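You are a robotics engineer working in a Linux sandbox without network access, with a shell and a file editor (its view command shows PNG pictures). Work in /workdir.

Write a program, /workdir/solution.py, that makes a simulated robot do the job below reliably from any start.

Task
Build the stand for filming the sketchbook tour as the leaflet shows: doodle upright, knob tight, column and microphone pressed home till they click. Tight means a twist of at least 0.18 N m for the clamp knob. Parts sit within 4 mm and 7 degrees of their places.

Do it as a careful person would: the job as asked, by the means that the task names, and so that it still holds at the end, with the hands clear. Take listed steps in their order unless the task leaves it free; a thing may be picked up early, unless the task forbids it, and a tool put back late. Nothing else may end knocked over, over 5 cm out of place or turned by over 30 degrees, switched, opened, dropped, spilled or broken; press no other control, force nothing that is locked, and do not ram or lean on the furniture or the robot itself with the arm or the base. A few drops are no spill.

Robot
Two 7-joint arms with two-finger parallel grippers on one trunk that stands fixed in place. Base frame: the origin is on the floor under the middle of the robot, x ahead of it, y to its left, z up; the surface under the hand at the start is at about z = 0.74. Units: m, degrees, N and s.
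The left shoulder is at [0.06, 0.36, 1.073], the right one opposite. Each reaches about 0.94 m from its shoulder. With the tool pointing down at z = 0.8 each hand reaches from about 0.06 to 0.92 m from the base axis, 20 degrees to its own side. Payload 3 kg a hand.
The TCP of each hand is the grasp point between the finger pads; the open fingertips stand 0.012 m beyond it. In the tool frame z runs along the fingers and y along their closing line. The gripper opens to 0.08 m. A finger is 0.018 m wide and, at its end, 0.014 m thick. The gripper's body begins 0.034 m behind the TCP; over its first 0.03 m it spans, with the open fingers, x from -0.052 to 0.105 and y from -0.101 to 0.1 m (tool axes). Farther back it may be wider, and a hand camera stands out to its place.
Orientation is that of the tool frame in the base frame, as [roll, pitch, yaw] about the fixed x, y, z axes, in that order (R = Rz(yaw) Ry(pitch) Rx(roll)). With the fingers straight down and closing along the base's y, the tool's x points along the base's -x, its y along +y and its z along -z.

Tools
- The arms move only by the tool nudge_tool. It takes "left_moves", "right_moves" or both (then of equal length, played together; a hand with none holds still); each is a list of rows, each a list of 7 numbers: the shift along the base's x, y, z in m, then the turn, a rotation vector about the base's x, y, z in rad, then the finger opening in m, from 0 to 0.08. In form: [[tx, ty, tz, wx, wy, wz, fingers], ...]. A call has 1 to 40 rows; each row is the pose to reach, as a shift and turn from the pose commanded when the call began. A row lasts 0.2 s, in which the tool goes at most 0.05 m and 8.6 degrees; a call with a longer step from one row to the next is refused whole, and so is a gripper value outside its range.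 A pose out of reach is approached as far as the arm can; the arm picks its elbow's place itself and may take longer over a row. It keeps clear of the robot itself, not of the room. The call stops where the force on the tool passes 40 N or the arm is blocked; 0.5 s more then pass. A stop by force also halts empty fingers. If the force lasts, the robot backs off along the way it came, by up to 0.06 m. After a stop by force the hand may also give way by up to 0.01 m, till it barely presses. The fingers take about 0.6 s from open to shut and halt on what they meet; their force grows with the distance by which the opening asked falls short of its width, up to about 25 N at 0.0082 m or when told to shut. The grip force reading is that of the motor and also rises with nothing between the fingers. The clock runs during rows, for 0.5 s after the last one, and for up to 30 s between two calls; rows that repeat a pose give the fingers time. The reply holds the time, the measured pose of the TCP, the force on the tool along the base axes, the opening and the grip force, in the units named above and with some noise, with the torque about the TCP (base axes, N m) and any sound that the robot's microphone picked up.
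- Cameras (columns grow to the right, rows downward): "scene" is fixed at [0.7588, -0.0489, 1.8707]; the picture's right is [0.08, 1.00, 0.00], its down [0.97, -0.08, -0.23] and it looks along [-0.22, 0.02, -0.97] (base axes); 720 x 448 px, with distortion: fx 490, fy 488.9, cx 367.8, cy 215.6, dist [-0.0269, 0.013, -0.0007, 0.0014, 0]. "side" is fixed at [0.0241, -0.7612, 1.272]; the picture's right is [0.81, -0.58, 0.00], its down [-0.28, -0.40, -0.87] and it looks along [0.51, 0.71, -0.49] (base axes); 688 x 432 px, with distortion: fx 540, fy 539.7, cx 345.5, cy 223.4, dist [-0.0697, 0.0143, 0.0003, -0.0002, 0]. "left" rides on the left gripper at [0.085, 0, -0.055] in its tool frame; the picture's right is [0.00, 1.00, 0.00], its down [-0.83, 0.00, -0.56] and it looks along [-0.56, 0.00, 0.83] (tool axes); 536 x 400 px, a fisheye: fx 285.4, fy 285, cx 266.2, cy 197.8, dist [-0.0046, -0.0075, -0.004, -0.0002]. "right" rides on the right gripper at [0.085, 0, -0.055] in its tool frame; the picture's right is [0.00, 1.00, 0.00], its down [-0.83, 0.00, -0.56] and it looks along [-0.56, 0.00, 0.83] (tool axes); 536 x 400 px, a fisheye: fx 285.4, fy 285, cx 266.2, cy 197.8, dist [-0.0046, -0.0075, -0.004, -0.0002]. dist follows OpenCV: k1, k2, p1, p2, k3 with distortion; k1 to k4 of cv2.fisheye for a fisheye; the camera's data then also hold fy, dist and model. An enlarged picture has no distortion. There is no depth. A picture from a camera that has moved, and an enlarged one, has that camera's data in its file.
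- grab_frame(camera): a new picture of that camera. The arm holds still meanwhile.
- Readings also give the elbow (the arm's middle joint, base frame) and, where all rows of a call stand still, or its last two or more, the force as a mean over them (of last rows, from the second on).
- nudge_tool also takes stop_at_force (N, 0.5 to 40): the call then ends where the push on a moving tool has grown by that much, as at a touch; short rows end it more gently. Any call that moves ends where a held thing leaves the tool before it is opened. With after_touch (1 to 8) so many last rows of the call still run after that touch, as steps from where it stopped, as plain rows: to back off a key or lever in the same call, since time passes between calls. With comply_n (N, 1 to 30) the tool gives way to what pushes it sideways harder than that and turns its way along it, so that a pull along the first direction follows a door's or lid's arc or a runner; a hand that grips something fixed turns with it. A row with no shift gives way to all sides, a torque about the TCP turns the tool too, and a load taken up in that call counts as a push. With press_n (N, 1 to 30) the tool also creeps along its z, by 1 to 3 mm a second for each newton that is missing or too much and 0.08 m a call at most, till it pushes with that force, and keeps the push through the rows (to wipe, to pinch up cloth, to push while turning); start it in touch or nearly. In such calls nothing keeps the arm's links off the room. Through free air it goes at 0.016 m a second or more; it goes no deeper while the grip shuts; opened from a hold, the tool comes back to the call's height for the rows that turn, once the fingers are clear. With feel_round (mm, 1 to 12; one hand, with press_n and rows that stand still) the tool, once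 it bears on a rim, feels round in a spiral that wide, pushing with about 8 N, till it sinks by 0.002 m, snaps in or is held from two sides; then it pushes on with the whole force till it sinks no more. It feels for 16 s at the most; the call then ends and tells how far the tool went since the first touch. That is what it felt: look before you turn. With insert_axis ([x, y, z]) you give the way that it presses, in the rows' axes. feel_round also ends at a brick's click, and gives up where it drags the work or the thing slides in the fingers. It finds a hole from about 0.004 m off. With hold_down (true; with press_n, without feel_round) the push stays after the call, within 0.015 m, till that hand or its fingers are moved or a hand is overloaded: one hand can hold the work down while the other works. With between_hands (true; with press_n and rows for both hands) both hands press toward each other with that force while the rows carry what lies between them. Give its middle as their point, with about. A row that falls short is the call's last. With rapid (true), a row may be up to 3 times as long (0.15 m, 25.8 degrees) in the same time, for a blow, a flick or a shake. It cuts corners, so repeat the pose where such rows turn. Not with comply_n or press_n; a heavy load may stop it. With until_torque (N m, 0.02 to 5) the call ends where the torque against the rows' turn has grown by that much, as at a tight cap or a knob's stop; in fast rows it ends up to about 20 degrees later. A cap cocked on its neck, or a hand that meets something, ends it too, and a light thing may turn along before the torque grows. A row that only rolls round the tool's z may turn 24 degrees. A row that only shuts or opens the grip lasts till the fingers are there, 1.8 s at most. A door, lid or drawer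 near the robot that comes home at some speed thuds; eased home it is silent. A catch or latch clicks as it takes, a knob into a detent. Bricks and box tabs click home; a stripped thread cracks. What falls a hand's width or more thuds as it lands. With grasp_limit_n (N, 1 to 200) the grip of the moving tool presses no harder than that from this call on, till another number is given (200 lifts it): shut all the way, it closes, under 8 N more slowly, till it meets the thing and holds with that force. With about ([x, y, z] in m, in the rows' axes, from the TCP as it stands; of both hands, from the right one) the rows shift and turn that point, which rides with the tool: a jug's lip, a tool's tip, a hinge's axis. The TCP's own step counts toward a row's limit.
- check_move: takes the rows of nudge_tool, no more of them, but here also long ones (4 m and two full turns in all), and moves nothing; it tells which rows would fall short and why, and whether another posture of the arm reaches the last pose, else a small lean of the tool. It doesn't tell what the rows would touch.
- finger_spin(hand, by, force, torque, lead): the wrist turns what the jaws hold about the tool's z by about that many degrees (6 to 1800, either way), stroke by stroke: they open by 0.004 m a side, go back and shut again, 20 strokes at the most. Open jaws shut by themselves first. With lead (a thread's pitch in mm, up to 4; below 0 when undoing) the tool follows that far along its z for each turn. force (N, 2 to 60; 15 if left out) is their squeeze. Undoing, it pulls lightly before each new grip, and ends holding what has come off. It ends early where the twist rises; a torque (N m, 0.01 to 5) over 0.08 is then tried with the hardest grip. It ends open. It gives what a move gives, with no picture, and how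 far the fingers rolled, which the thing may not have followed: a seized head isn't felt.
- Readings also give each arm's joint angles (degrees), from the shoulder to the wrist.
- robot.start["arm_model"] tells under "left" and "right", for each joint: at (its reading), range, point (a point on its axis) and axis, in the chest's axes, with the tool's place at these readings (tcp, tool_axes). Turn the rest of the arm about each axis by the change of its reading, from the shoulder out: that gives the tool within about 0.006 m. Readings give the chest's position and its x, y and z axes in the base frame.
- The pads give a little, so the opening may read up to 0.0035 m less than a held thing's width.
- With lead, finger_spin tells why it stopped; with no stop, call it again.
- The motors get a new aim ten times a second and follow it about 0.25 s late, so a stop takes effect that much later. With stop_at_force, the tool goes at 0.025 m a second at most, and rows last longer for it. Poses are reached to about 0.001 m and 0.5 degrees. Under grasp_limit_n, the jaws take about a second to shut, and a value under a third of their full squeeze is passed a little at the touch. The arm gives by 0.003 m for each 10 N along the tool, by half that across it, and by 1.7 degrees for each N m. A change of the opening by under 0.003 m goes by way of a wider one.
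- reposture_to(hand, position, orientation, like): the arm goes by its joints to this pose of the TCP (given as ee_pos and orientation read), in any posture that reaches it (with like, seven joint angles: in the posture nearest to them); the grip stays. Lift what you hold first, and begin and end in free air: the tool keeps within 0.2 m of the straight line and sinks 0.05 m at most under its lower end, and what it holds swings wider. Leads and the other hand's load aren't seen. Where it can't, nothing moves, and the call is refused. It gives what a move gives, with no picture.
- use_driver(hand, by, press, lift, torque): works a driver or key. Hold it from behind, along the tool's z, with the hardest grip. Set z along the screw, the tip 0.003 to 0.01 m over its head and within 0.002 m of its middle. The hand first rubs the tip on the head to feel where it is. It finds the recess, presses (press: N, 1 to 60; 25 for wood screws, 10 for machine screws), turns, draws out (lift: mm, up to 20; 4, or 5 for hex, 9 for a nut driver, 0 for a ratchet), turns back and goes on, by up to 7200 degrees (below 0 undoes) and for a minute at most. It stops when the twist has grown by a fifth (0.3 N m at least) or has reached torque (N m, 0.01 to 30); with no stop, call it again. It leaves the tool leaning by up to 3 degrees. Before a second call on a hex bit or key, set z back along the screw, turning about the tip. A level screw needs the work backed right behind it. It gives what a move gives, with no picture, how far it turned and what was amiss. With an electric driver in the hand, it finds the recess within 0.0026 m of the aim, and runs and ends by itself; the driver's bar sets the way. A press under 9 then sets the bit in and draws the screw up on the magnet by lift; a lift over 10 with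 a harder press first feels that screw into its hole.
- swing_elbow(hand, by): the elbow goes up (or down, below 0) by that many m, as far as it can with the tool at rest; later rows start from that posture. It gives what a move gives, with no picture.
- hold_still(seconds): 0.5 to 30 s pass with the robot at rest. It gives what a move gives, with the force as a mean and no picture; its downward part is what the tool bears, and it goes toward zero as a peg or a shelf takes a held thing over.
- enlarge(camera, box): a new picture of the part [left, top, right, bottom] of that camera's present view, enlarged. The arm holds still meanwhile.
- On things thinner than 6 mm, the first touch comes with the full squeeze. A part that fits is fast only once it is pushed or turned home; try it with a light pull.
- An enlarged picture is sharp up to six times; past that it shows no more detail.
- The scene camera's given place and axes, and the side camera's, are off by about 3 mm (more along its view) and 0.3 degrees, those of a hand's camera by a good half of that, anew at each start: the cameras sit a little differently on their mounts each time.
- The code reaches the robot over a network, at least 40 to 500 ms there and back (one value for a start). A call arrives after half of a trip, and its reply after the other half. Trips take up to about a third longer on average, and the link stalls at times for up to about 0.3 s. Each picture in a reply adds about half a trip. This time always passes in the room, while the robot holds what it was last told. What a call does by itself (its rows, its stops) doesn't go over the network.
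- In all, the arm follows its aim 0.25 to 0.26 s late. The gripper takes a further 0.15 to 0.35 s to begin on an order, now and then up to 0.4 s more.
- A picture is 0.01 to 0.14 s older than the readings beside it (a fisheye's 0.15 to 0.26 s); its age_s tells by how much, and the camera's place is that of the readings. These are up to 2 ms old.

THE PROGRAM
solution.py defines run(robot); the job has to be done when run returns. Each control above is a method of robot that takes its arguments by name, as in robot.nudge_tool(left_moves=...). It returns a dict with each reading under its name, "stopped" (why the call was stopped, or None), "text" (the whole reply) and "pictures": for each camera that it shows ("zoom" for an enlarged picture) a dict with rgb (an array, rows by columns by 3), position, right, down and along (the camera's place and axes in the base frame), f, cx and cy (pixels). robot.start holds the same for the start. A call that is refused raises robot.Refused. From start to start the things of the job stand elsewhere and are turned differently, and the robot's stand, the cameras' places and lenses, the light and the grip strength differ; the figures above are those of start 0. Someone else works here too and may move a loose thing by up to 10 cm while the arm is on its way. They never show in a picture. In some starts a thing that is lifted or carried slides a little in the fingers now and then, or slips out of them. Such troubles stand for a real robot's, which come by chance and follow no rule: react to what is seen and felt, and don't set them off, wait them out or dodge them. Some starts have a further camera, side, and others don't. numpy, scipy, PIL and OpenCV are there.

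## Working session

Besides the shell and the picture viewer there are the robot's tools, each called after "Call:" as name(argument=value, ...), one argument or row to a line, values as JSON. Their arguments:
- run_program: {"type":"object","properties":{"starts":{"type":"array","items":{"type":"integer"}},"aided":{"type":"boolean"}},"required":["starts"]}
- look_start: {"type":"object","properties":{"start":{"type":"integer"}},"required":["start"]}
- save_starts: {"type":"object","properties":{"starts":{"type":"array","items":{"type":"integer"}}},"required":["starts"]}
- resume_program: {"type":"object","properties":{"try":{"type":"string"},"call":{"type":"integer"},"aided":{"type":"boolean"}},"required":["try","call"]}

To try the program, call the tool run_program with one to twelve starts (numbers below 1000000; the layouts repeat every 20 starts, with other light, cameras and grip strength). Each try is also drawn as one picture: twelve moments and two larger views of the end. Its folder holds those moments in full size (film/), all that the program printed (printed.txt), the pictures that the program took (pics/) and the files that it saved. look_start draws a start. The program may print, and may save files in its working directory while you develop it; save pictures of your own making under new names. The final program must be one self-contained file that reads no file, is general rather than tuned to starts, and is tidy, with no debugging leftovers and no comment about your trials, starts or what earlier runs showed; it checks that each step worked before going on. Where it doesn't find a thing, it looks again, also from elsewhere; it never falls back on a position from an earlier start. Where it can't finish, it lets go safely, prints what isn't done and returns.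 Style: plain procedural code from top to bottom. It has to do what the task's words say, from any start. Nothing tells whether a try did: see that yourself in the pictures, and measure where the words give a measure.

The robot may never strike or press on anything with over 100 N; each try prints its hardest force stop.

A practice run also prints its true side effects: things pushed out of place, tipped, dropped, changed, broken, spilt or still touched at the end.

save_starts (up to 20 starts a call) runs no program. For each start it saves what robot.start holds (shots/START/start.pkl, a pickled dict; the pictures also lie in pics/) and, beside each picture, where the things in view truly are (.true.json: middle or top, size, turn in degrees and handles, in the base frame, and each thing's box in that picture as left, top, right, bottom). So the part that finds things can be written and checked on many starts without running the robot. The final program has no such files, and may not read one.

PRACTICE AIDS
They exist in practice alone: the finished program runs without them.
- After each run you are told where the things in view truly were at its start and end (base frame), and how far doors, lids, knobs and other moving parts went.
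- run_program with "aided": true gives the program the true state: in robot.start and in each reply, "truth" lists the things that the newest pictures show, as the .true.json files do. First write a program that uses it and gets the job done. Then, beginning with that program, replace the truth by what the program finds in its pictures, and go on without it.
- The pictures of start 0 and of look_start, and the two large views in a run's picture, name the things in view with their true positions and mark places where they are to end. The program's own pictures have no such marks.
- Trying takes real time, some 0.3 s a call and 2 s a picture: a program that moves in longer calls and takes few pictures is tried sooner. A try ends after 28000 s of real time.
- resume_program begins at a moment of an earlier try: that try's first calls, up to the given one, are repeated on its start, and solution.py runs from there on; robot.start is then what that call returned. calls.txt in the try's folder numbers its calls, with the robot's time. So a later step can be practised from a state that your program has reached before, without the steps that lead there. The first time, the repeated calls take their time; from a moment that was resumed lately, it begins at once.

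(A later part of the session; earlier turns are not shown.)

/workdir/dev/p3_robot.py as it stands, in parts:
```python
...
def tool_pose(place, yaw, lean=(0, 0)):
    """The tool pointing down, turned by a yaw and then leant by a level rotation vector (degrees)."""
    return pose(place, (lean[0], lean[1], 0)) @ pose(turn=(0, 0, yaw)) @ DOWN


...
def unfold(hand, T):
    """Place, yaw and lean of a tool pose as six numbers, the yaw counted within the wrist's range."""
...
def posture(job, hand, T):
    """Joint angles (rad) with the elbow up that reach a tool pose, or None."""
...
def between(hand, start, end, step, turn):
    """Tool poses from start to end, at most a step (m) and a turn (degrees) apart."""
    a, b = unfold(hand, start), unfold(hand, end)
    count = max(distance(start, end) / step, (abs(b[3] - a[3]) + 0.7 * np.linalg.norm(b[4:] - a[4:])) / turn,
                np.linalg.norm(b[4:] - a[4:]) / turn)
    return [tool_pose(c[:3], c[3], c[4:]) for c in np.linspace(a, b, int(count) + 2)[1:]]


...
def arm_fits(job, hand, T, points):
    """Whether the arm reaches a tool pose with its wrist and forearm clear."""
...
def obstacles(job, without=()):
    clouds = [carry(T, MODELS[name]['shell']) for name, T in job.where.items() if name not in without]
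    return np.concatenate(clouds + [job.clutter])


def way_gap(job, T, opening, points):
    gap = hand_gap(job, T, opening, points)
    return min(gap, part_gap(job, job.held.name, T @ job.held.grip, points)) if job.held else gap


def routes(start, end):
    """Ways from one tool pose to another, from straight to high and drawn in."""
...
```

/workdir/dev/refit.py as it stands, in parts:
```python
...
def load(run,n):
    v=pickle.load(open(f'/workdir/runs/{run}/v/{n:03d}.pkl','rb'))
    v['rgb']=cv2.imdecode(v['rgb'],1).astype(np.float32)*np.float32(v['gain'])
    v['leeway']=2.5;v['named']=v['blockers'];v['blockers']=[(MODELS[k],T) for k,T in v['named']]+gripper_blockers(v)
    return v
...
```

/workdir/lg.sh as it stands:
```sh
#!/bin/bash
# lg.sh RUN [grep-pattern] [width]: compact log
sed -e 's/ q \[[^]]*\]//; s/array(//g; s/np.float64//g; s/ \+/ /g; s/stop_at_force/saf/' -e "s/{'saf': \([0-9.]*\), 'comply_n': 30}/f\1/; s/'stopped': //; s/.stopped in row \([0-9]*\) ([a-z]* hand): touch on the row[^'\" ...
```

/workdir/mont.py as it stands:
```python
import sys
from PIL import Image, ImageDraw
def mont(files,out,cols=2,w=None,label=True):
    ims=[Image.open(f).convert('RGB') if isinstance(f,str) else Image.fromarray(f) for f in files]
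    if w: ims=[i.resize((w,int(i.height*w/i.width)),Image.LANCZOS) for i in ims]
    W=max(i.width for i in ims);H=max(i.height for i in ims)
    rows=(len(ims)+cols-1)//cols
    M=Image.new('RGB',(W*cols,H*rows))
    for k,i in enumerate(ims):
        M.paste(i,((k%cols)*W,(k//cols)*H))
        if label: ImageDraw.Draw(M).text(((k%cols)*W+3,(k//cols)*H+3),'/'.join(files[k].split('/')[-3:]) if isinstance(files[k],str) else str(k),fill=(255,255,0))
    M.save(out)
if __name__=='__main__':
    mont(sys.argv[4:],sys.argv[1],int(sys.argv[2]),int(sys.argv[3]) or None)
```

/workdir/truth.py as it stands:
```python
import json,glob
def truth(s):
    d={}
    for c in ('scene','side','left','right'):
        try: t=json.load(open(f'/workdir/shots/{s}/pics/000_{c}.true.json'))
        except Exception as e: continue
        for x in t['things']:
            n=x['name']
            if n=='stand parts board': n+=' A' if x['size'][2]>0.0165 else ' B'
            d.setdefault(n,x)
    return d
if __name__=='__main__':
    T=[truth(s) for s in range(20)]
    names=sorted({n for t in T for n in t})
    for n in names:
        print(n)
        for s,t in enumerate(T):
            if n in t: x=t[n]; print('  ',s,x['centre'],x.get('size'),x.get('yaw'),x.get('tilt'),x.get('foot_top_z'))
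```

View /workdir/pics/sc24.jpg

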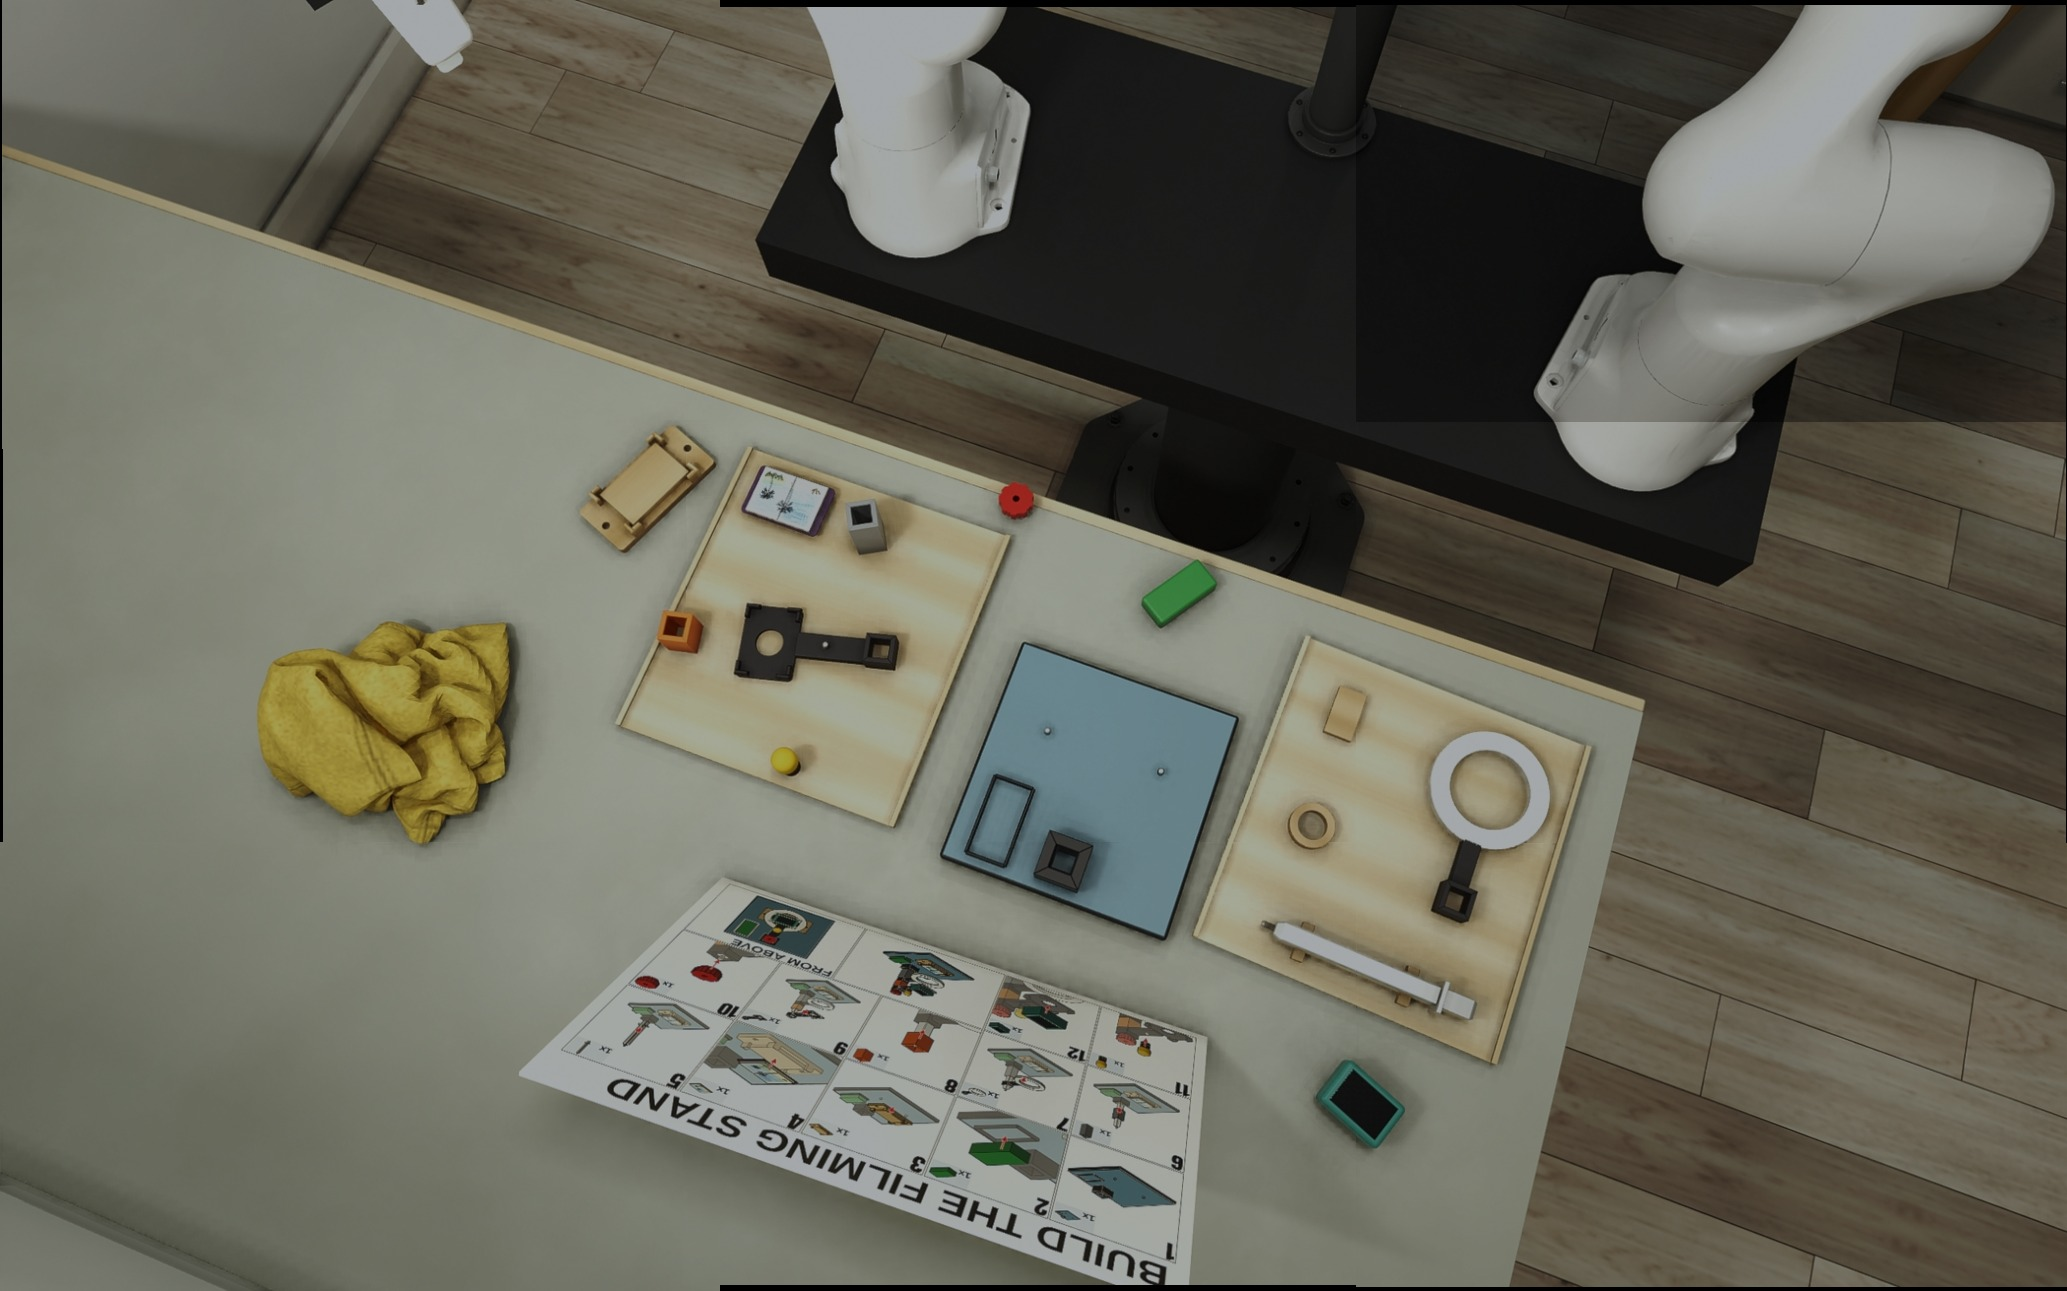

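View /workdir/pics/sc21.jpg

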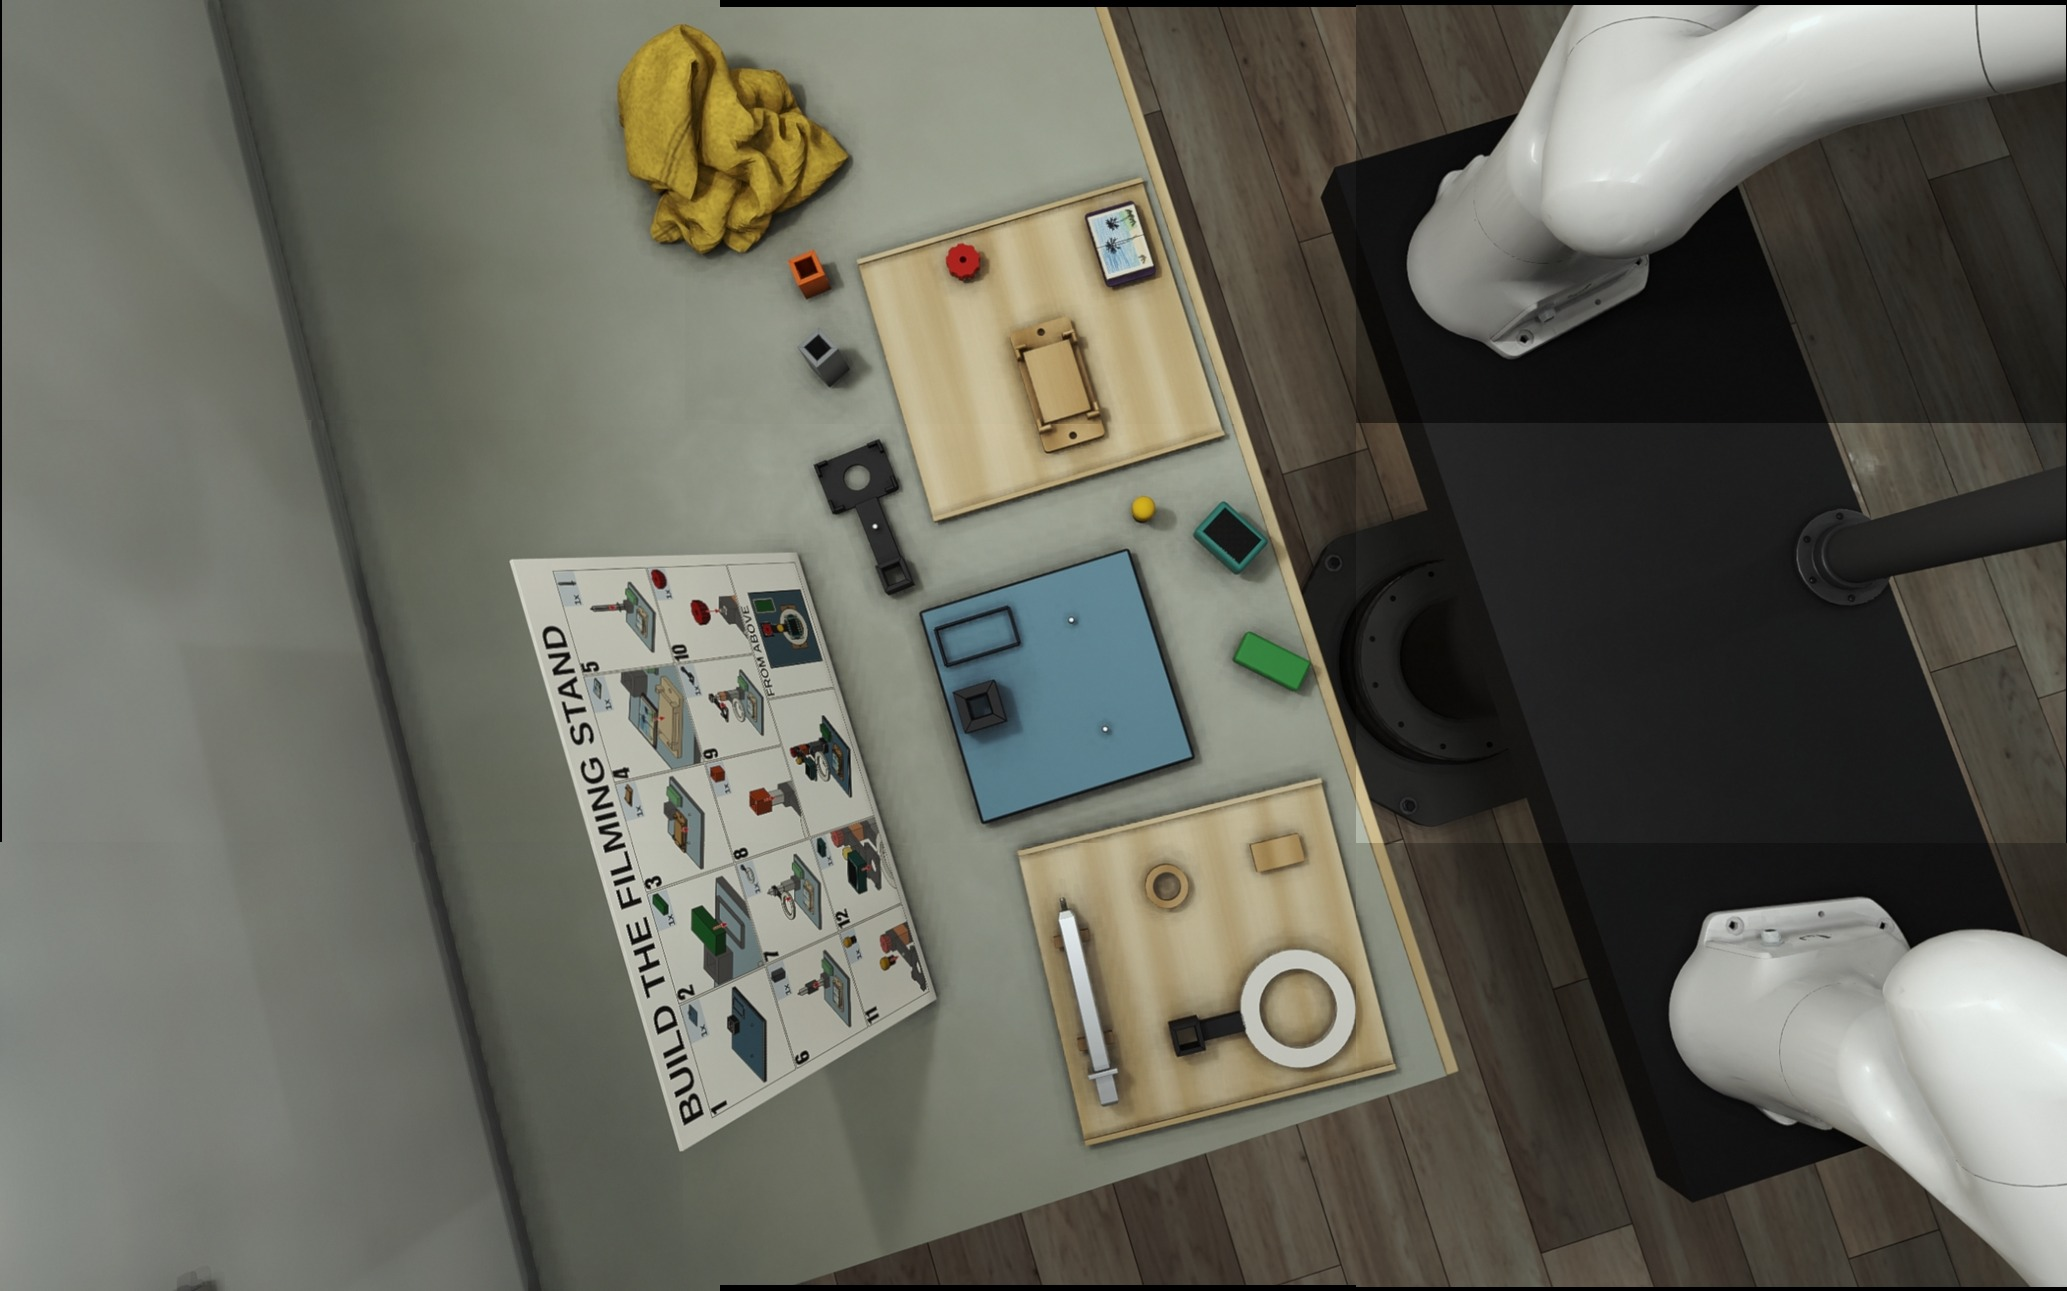

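```bash
cd /workdir; cat dev/off.py dev/refit.py dev/t_plan.py; python3 - <<'E'
from truth import *
import numpy as np
T=[truth(s) for s in range(20)]
for n in ['square column','long spacer','short spacer','clamp knob','microphone']:
    print(n)
    for s,t in enumerate(T):
        if n in t:
            x=t[n]; b=t['filming stand base']
            print('  ',s,np.round(np.array(x['centre'])-b['centre'],3),x.get('yaw'),x.get('tilt'),end=' |')
    print()
print(sorted({n for t in T for n in t}))
E
```

```text
import sys,pickle,glob,time;sys.path.insert(0,'/workdir')
from mont import mont
from truth import truth
for f in ('p1_geom','p1b_parts','p2_see'): exec(open(f'/workdir/dev/{f}.py').read())
NAMES={'base':'filming stand base','battery':'battery pack','rest':'book rest','book':'open doodle book','column':'square column','long spacer':'long spacer','ring light':'ring light','short spacer':'short spacer','arm':'camera arm','knob':'clamp knob','microphone':'microphone','camera':'small camera','left board':'stand parts board A','right board':'stand parts board B','leaflet':'filming stand leaflet'}
def true_pose(s,n,M):
    t=truth(s%20).get(NAMES[n])
    if t is None: return None
    if n=='column': return pose(t['centre'],(0,0,truth(s%20)['stand parts board A']['yaw']+90))@pose(turn=(90,0,0))@pose(-M[n]['middle'])
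    return pose(t['centre'],(0,0,t['yaw']+90))@pose(-M[n]['middle']*[1,1,0]-[0,0,t['size'][2]/2])
def overlay(view,items,gam=0.8,r=10):
    im=np.ascontiguousarray((255*np.clip(view['rgb']/255,0,1)**gam).astype(np.uint8))
    for model,T in items:
        idx,out=visible_edges(view,model,T)
        for p,o in zip(project(view,carry(T,model['points'][idx])),out): cv2.circle(im,(int(p[0]*16),int(p[1]*16)),r,(255,0,255) if o else (0,255,255),-1,cv2.LINE_AA,4)
    return im
exec(open('/workdir/dev/off.py').read())
cv2.setNumThreads(1)
np.set_printoptions(suppress=True,precision=2,linewidth=200)
def load(run,n):
    v=pickle.load(open(f'/workdir/runs/{run}/v/{n:03d}.pkl','rb'))
    v['rgb']=cv2.imdecode(v['rgb'],1).astype(np.float32)*np.float32(v['gain'])
    v['leeway']=2.5;v['named']=v['blockers'];v['blockers']=[(MODELS[k],T) for k,T in v['named']]+gripper_blockers(v)
    return v
def gripper_blockers(v):
    return [(gripper_model(v['opening']),v['tool'])] if 'gripper_model' in globals() else [(build_model([finger(s,v['opening']) for s in (1,-1)],20),v['tool'])]
def loadfit(path):
    f=pickle.load(open(path,'rb'));run=path.split('/')[-3];f['V']=[load(run,n) for n in f['views']];return f
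_V={}
def old_views(key):
    if not _V:
        V=pickle.load(open('/workdir/runs/004_start0/views.pkl','rb'));_V['V']=V;_V['m']={}
        for h in ('left','right'):
            W=[make_view(x[3],h) for x in V if x[0]=='base' and x[1]==h]
            B,_V['m'][h]=fit_with_camera(W,MODELS['base'],true_pose(0,'base',MODELS),(20,20,10,.1,.1,5))
    out=[]
    for x in _V['V']:
        if x[0] in key:
            v=make_view(x[3],x[1]);v['T']=v['T']@_V['m'][x[1]];out.append(v)
    return out
def refit(name,mk,D,groups,stiff={},reaches=(2,2,1.5,1.5,1,1,1,.7,.7,.7,.5,.5)):
    D=dict(D);D0=dict(D)
    def make(d): return mk(SimpleNamespace(**d))
    def verts(d): return np.concatenate([r.reshape(-1,3) for c,r in make(d)])
    def jac(m):
        V0=verts(D);ends=[]
        for p,t in zip(m['points'],unit(m['tangents'])):
            q=V0-p;s=q@t;off=np.linalg.norm(q-s[:,None]*t,axis=1)
            a=np.argmin(np.where((off<1e-7)&(s<0),-s,9));b=np.argmin(np.where((off<1e-7)&(s>0),s,9));ends.append((a,b,-s[a]/(s[b]-s[a])))
        a,b,w=np.array(ends).T;a=a.astype(int);b=b.astype(int);J=[]
        for k in D:
            dv=(verts({**D,k:D[k]+1e-3})-V0)/1e-6;J.append(dv[a]*(1-w[:,None])+dv[b]*w[:,None])
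        return np.array(J)
    G=[[[dict(v,blockers=[b for b in v['blockers'] if b[0] is not MODELS[name]]) for v in V],T,T.copy(),sp] for V,T,sp in groups]
    for reach in reaches:
        m=build_model(make(D),1.0);J=jac(m);n=len(D);pr=np.array([stiff.get(k,0.3) for k in D]);H=np.diag(pr);g=pr*np.array([D0[k]-D[k] for k in D])*MM;rs=[]
        for e in G:
            e[1]=fit(e[0],m,e[1],(3,3,3,2,2,2),(reach,)*2) if reach>9 else e[1]
            ab=carry(e[1],m['middle']);K=np.diag((MM/(np.array(e[3])*([MM]*3+[np.pi/180]*3)))**2)
            AA=K.copy();Ar=K@np.concatenate([carry(e[2],m['middle'])-ab,turn_between(e[1],e[2])]);AF=np.zeros((6,n));FF=np.zeros((n,n));Fr=np.zeros(n)
            for w in e[0]:
                A,r,wt,idx=edge_equations(w,m,e[1],reach*MM,ab)
                if not len(r): continue
                wt=wt/(1+(r/(reach*MM*.4))**2);rs.append(np.sqrt((wt*r*r).sum()/wt.sum())/MM)
                F=np.einsum('pij,ij->ip',J[:,idx],A[:,:3]@e[1][:3,:3])
                AA+=A.T@(A*wt[:,None]);Ar+=A.T@(wt*r);AF+=A.T@(F*wt[:,None]);FF+=F.T@(F*wt[:,None]);Fr+=F.T@(wt*r)
            H+=FF-AF.T@np.linalg.solve(AA,AF);g+=Fr-AF.T@np.linalg.solve(AA,Ar);e[4:]=[(AA,Ar,AF,ab)]
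        x=np.linalg.solve(H,g)
        for e in G:
            AA,Ar,AF,ab=e[4];e[1]=nudged(e[1],np.linalg.solve(AA,Ar-AF@x),ab)
        for i,k in enumerate(D): D[k]+=x[i]/MM
    m=build_model(make(D))
    print(name,'rms %.3f'%np.mean(rs),{k:round(float(v),2) for k,v in D.items()})
    for e in G: print('  moved',(e[1][:3,3]-e[2][:3,3])/MM,np.degrees(turn_between(e[2],e[1])),'z %.1f'%(e[1][2,3]/MM),'score',np.array([agreement([v],m,e[1]) for v in e[0]]))
    return m,G
exec(open('/workdir/dev/off.py').read())
for f in ('p3_robot','p4_find','p5_plan'): exec(open(f'/workdir/dev/{f}.py').read())
np.set_printoptions(suppress=True,precision=1,linewidth=200)
def mkjob(s):
    st=pickle.load(open(f'/workdir/shots/{s}/start.pkl','rb'))
    job=SimpleNamespace(arms={h:read_arm(st,h) for h in HANDS},readings=st,table=0.74,fitted=['base'],held=None,clutter=np.zeros((0,3)),shunned=[],cleared=[])
    job.where={n:true_pose(s,n,MODELS) for n in MODELS if true_pose(s,n,MODELS) is not None}
    job.table_top=cv2.convexHull(np.float32(np.concatenate([carry(T,MODELS[n]['shell']) for n,T in job.where.items() if n!='leaflet'])[:,:2]))
    if 'leaflet' in job.where: job.where['leaflet']=job.where['leaflet']@pose(MODELS['leaflet']['middle']*[1,1,0])
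    else: job.where['leaflet']=job.where['base']@pose((0.27,0,0))
    return job
if __name__=='__main__':
  for s in map(int,sys.argv[1:]):
    job=mkjob(s);o=[]
    for n in PARTS:
        while n=='column':
            t=time.time();p=plan_clearing(job);o.append('CLEAR %s %.0fs'%(p and (p.name,round(p.cost,1)),time.time()-t))
            if not p: break
            job.where[p.name]=p.goal
        for _ in range(3):
            t=time.time()
            try: p=plan_fitting(job,n) if n in job.where else None
            except Setback: p=None
            if not p or p.cost>3.5 or time.time()-t>3 or not p.onto_stand or p.fall or _: o.append('%s:'%n[:5]+('%s%s %.1f z%.0f,x%.0f ln%.0f f%.0f'%('' if p.onto_stand else 'ASIDE ',p.hand[0],p.cost,inverse(p.grip)[2,3]/MM,inverse(p.grip)[0,3]/MM,lean_of(p.pick),p.fall/MM) if p else 'NONE' if n in job.where else '?')+' %.0fs'%(time.time()-t))
            if not p or p.onto_stand: break
            job.where[n]=p.goal
        job.where[n]=seat(job,n);job.fitted.append(n)
    print(s,' | '.join(o),flush=True)
square column
   0 [0.072 0.285 0.001] -92.0 90 |   1 [0.056 0.27  0.001] -110.0 90 |   2 [0.079 0.283 0.001] -102.0 90 |   3 [0.06  0.282 0.001] -98.0 90 |   4 [0.064 0.257 0.001] -109.0 90 |   5 [0.077 0.289 0.001] -107.0 90 |   6 [0.046 0.278 0.001] -118.0 90 |   7 [0.06  0.282 0.001] -90.0 90 |   8 [0.04  0.258 0.001] -110.0 90 |   9 [0.062 0.269 0.001] -86.0 90 |   10 [0.048 0.262 0.001] -104.0 90 |   11 [0.039 0.254 0.001] -118.0 90 |   12 [0.059 0.263 0.001] -84.0 90 |   13 [0.035 0.26  0.001] -102.0 90 |   14 [0.078 0.287 0.001] -81.0 90 |   15 [0.064 0.267 0.001] -93.0 90 |   16 [0.06  0.282 0.001] -120.0 90 |   17 [0.06  0.282 0.001] -97.0 90 |   18 [0.06  0.282 0.001] -83.0 90 |   19 [0.058 0.273 0.001] -144.0 90 |
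long spacer
   0 [-0.049 -0.369  0.014] -41.0 0 |   1 [ 0.115 -0.345  0.008] -154.0 0 |   2 [-0.155 -0.06   0.008] 115.0 0 |   3 [0.153 0.013 0.008] -15.0 0 |   4 [-0.144 -0.263  0.014] 30.0 0 |   5 [ 0.126 -0.13   0.008] -26.0 0 |   6 [-0.211 -0.036  0.008] 141.0 0 |   7 [-0.204 -0.071  0.008] 65.0 0 |   8 [-0.171 -0.436  0.008] -171.0 0 |   9 [-0.175 -0.138  0.014] 88.0 0 |   10 [-0.17  -0.211  0.014] -22.0 0 |   11 [-0.188 -0.1    0.008] -102.0 0 |   12 [ 0.018 -0.454  0.008] -151.0 0 |   13 [-0.169 -0.032  0.008] -30.0 0 |   14 [-0.22  -0.304  0.008] 115.0 0 |   15 [-0.091 -0.17   0.014] 107.0 0 |   16 [ 0.137 -0.2    0.008] -19.0 0 |   17 [-0.182  0.094  0.008] 120.0 0 |   18 [ 0.146 -0.183  0.008] -74.0 0 |   19 [-0.163  0.008  0.008] 99.0 0 |
short spacer
   0 [-0.17  -0.078 -0.004] 33.0 0 |   1 [ 0.107 -0.43  -0.004] 96.0 0 |   2 [ 0.123 -0.15  -0.004] 87.0 0 |   3 [-0.148 -0.055 -0.004] -123.0 0 |   4 [-0.002 -0.381  0.001] -167.0 0 |   5 [-0.033 -0.442 -0.004] 88.0 0 |   6 [ 0.219 -0.343 -0.004] 8.0 0 |   7 [-0.195  0.005 -0.004] -126.0 0 |   8 [-0.056 -0.44  -0.004] 131.0 0 |   9 [-0.116 -0.169  0.001] 49.0 0 |   10 [-0.123 -0.177  0.001] 162.0 0 |   11 [-0.017 -0.481 -0.004] -72.0 0 |   12 [-0.187 -0.065 -0.004] 77.0 0 |   13 [-0.067 -0.481 -0.004] -7.0 0 |   14 [-0.196 -0.106 -0.004] 119.0 0 |   15 [-0.031 -0.437 -0.004] 40.0 0 |   16 [-0.157 -0.014 -0.004] -131.0 0 |   17 [ 0.023 -0.378  0.001] 164.0 0 |   18 [ 0.128 -0.447 -0.004] -84.0 0 |   19 [-0.166 -0.059 -0.004] 39.0 0 |
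clamp knob
   0 [-0.024 -0.179 -0.007] -142.0 0 |   1 [-0.033 -0.4   -0.007] 132.0 0 |   2 [-0.182 -0.454 -0.013] -28.0 0 |   3 [ 0.146 -0.203 -0.013] 28.0 0 |   4 [-0.222 -0.152 -0.013] 79.0 0 |   5 [-0.214 -0.174 -0.013] -36.0 0 |   6 [-0.108 -0.462 -0.013] -122.0 0 |   7 [-0.234 -0.302 -0.013] 36.0 0 |   8 [ 0.231 -0.27  -0.013] -30.0 0 |   9 [-0.167 -0.034 -0.013] -166.0 0 |   10 [-0.163 -0.456 -0.013] -30.0 0 |   11 [ 0.197 -0.356 -0.013] 160.0 0 |   12 [-0.144 -0.239 -0.007] 82.0 0 |   13 [-0.092 -0.27  -0.007] -37.0 0 |   14 [ 0.2   -0.318 -0.013] -34.0 0 |   15 [-0.089 -0.334 -0.007] 115.0 0 |   16 [-0.032 -0.45  -0.013] 49.0 0 |   17 [-0.06  -0.162 -0.007] -7.0 0 |   18 [-0.072 -0.468 -0.013] -78.0 0 |   19 [-0.222 -0.385 -0.013] -165.0 0 |
microphone
   0 [ 0.008 -0.241  0.005] 24.0 0 |   1 [-0.121 -0.127 -0.001] 22.0 0 |   2 [ 0.149 -0.269 -0.001] 151.0 0 |   3 [ 0.042 -0.131 -0.001] 75.0 0 |   4 [ 0.072 -0.247  0.005] 28.0 0 |   5 [-0.029 -0.138 -0.001] 134.0 0 |   6 [ 0.117 -0.132 -0.001] -56.0 0 |   7 [ 0.023 -0.429 -0.001] 116.0 0 |   8 [ 0.073 -0.391  0.005] -95.0 0 |   9 [-0.223 -0.172 -0.001] -140.0 0 |   10 [ 0.13   0.007 -0.001] -137.0 0 |   11 [ 0.152 -0.096 -0.001] -117.0 0 |   12 [ 0.155 -0.377 -0.001] 59.0 0 |   13 [-0.007 -0.165  0.005] 69.0 0 |   14 [ 0.142 -0.223 -0.001] 139.0 0 |   15 [ 0.248 -0.249 -0.001] 162.0 0 |   16 [ 0.014 -0.132 -0.001] 65.0 0 |   17 [-0.024 -0.236  0.005] -88.0 0 |   18 [ 0.085 -0.352  0.005] -117.0 0 |   19 [-0.092 -0.263  0.005] 111.0 0 |
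['battery pack', 'book rest', 'camera arm', 'clamp knob', 'filming stand base', 'filming stand leaflet', 'long spacer', 'microphone', 'open doodle book', 'ring light', 'short spacer', 'small camera', 'square column', 'stand parts board A', 'stand parts board B', 'yellow t-shirt']
```

```bash
cd /workdir; ls runs/014_start24/v/ | grep jpg | sed -n '20,50p' | tr '\n' ' '; python3 mont.py pics/m.jpg 3 520 $(ls runs/014_start24/v/19[0-9]*longspacer.jpg runs/014_start24/v/1[45][0-9]*longspacer.jpg | head -3) $(ls runs/014_start21/v/*column.jpg | head -3); ./lg.sh 014_start21 'column|SETB' 200 | head -30
```

```text
117_recognise_longspacer.jpg 120_recognise_longspacer.jpg 132_scene.jpg 138_recognise_longspacer.jpg 144_look_round_longspacer.jpg 147_look_round_longspacer.jpg 153_measure_stand_base.jpg 156_recognise_column.jpg 159_recognise_column.jpg 163_pick_up_column.jpg 168_check_grip_column.jpg 169_refit_parent_base.jpg 176_sits_well_column.jpg 188_scene.jpg 197_look_round_longspacer.jpg 209_scene.jpg 218_look_round_longspacer.jpg 230_scene.jpg 239_look_round_longspacer.jpg 251_scene.jpg 260_look_round_longspacer.jpg 272_scene.jpg 281_look_round_longspacer.jpg 293_scene.jpg 305_look_round_longspacer.jpg 317_scene.jpg 326_look_round_longspacer.jpg 338_scene.jpg 347_look_round_longspacer.jpg 359_scene.jpg 368_look_round_longspacer.jpg sight column scene [('0.68', [0.317, 0.209, 0.764], 0.0), ('0.67', [0.317, 0.181, 0.764], 0.0)]
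===== column at call 110 cpu 89
plan column ('right', 'stand', 'cost 6.8', 'tcp', [0. , -2.6, 91.5]), 'pick', [92., -29., 8.]), 'place', [90., 60., 0.]), 'fall', (0.0))
fit recognise column v [119] x4 score 0.48 moved [5.49 3.27 -20.84] [1.7 11.7 1.37] err [-293.7 42.4 -20.2]
fit recognise column v [119] x8 score 0.29 moved [4.19 -0.21 -1.75] [6.22 -16.07 2.14] err [-295. 45. -1.]
plan column None
plan column None
plan column None
SETBACK no grip takes the column toward its place
SETBACK there is no clear way for the right arm
SETBACK there is no clear way for the right arm
SETBACK there is no clear way for the right arm
SETBACK there is no clear way for the right arm
SETBACK there is no clear way for the right arm
SETBACK there is no clear way for the right arm
SETBACK there is no clear way for the right arm
SETBACK there is no clear way for the right arm
SETBACK there is no clear way for the right arm
SETBACK there is no clear way for the right arm
SETBACK there is no clear way for the right arm
SETBACK the column could not be fitted
SETBACK there is no clear way for the right arm
SETBACK there is no clear way for the right arm
SETBACK there is no clear way for the right arm
```

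View /workdir/pics/m.jpg

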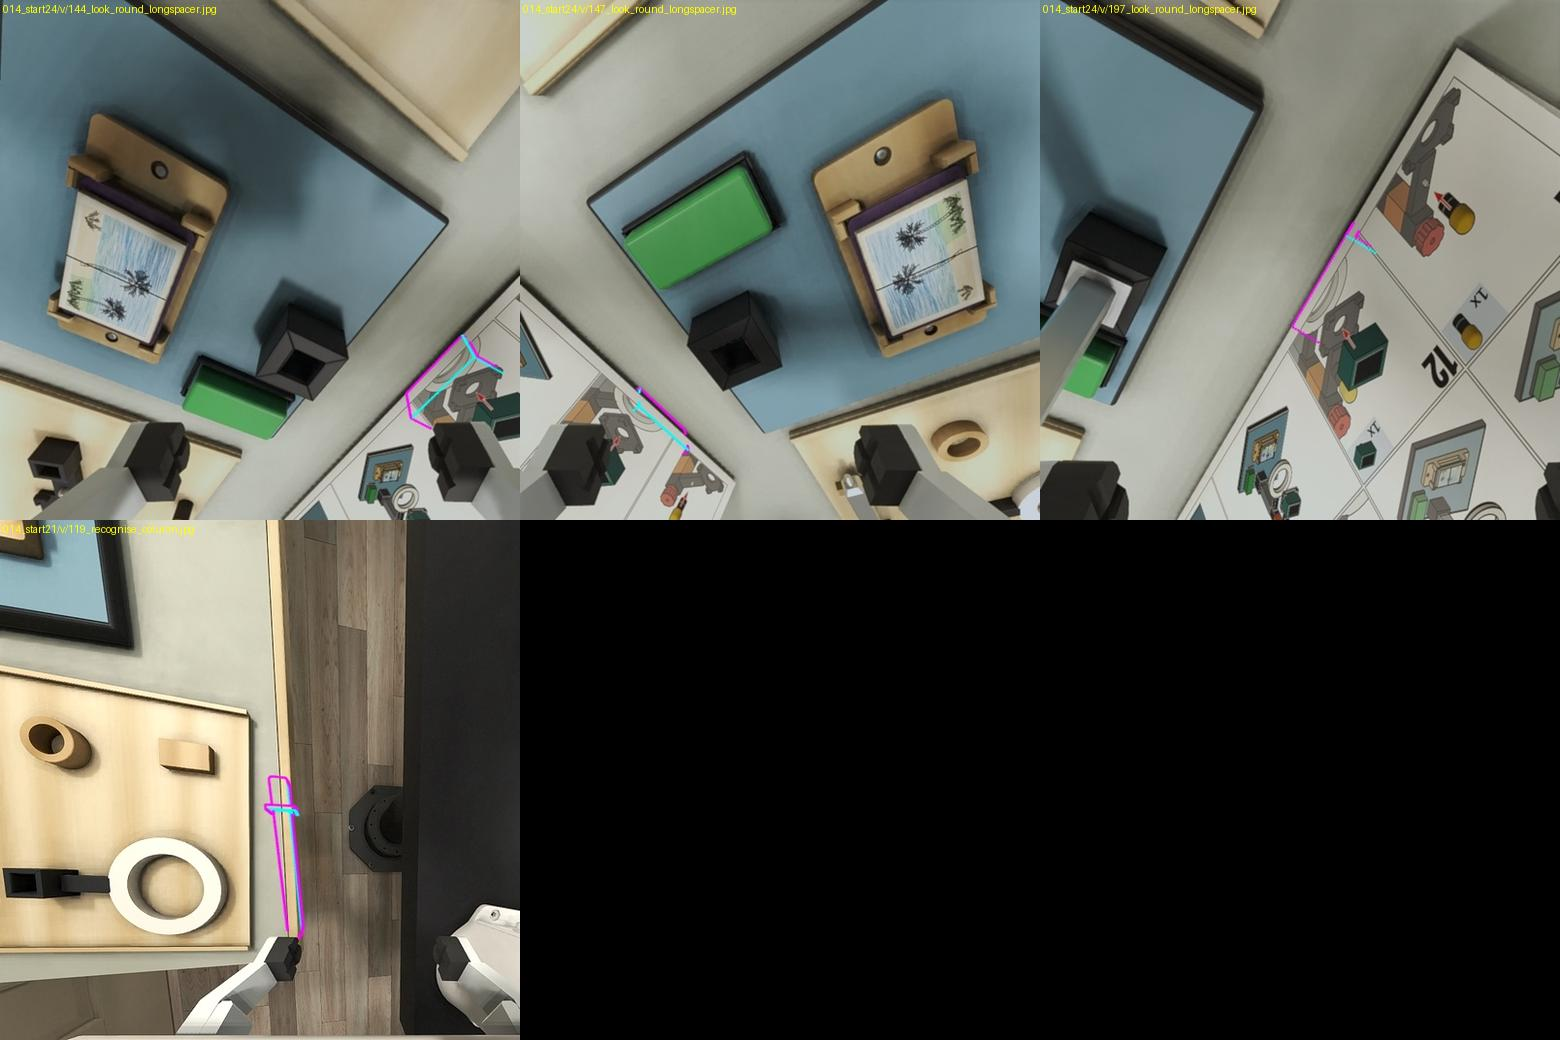

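```bash
cd /workdir; grep -E '^  #1(1[1-9]|2[0-2]) ' runs/014_start21/log.txt | cut -c1-220; cat > /tmp/t1.py <<'E'
exec(open('/workdir/dev/off.py').read())
for f in ('p3_robot','p4_find','p5_plan'): exec(open(f'/workdir/dev/{f}.py').read())
np.set_printoptions(suppress=True,precision=1,linewidth=200)
st,_,_=pickle.load(open('/workdir/runs/014_start21/state_110_column.pkl','rb'))
job=SimpleNamespace(**st)
v=pickle.load(open('/workdir/runs/014_start21/v/119.pkl','rb'))
start=v['tool'];hand='right';end=tool_pose((0.27, -0.62, 1.1), -30)
print(unfold(hand,start)*[1e3,1e3,1e3,1,1,1],unfold(hand,end))
points=obstacles(job)
for route in routes(start,end):
    poses = [T for a, b in zip([start] + route, route) for T in between(hand, a, b, 0.02, 10)]
    print(min(way_gap(job,T,0.08,points) for T in poses)*1e3,''.join('.' if arm_fits(job,hand,T,points) else 'x' if posture(job,hand,T) is None else 'c' for T in poses[2::4]))
E
OMP_NUM_THREADS=1 python3 /tmp/t1.py
```

```text
  #112 t244.1 nudge r 23  [551.1 -91.7 915.2 -45.   10.7  10.5] F [-0.3, -0.4, 0.8] o 0.0799 q [ 13  17  12 121  14  49  60] 
  #115 t249.2 nudge r 17  [ 552.2 -108.3  914.9   45.   -10.7   10.7] F [-0.5, -0.1, 0.1] o 0.0799 q [ 11  21  18 114 -12  62  -9] 
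  #118 t254.5 nudge r 15  [250.2 264.5 874.3  92.  -28.8   7.6] F [0.7, -0.3, 0.0] o 0.0799 q [ 55  57  30  64 -22  95  -8] 
  #120 t289.1 nudge r 16 {'stop_at_force': 8, 'comply_n': 30} [257.9 293.2 926.7  91.9 -28.8   7.7] F [0.9, 0.4, 0.0] o 0.0799 q [ 62  64  28  41 -23 109 -11] 
  #121 t291.0 nudge r 16 {'stop_at_force': 8, 'comply_n': 30} [259.1 297.8 934.1  91.9 -28.8   7.7] F [-0.5, 1.1, -0.4] o 0.0799 q [ 65  69  27  30 -23 114 -13] {'right hand out of reach, approached as far as the arm can
  #122 t292.6 nudge r 16 {'stop_at_force': 8, 'comply_n': 30} [258.6 297.7 936.8  92.  -28.9   7.7] F [0.2, -0.2, 0.1] o 0.0799 q [ 67  70  26  25 -24 116 -14] {'right hand out of reach, approached as far as the arm can'
[250.2 264.5 874.3  92.  -28.8   7.6] [  0.3  -0.6   1.1 -30.    0.   -0. ]
25.0 ......xxxx.
25.0 ..............
25.0 ..xx...........
25.0 ..xx............
25.0 ..xxx............
25.0 ..xxxxx............
25.0 ..............
25.0 ..xx...........
25.0 ..xx............
25.0 ..xxx............
25.0 ..xxxxx............
25.0 ..............
25.0 ..xx...........
25.0 ..xx............
25.0 ..xxx............
25.0 ..xxxxx............
```

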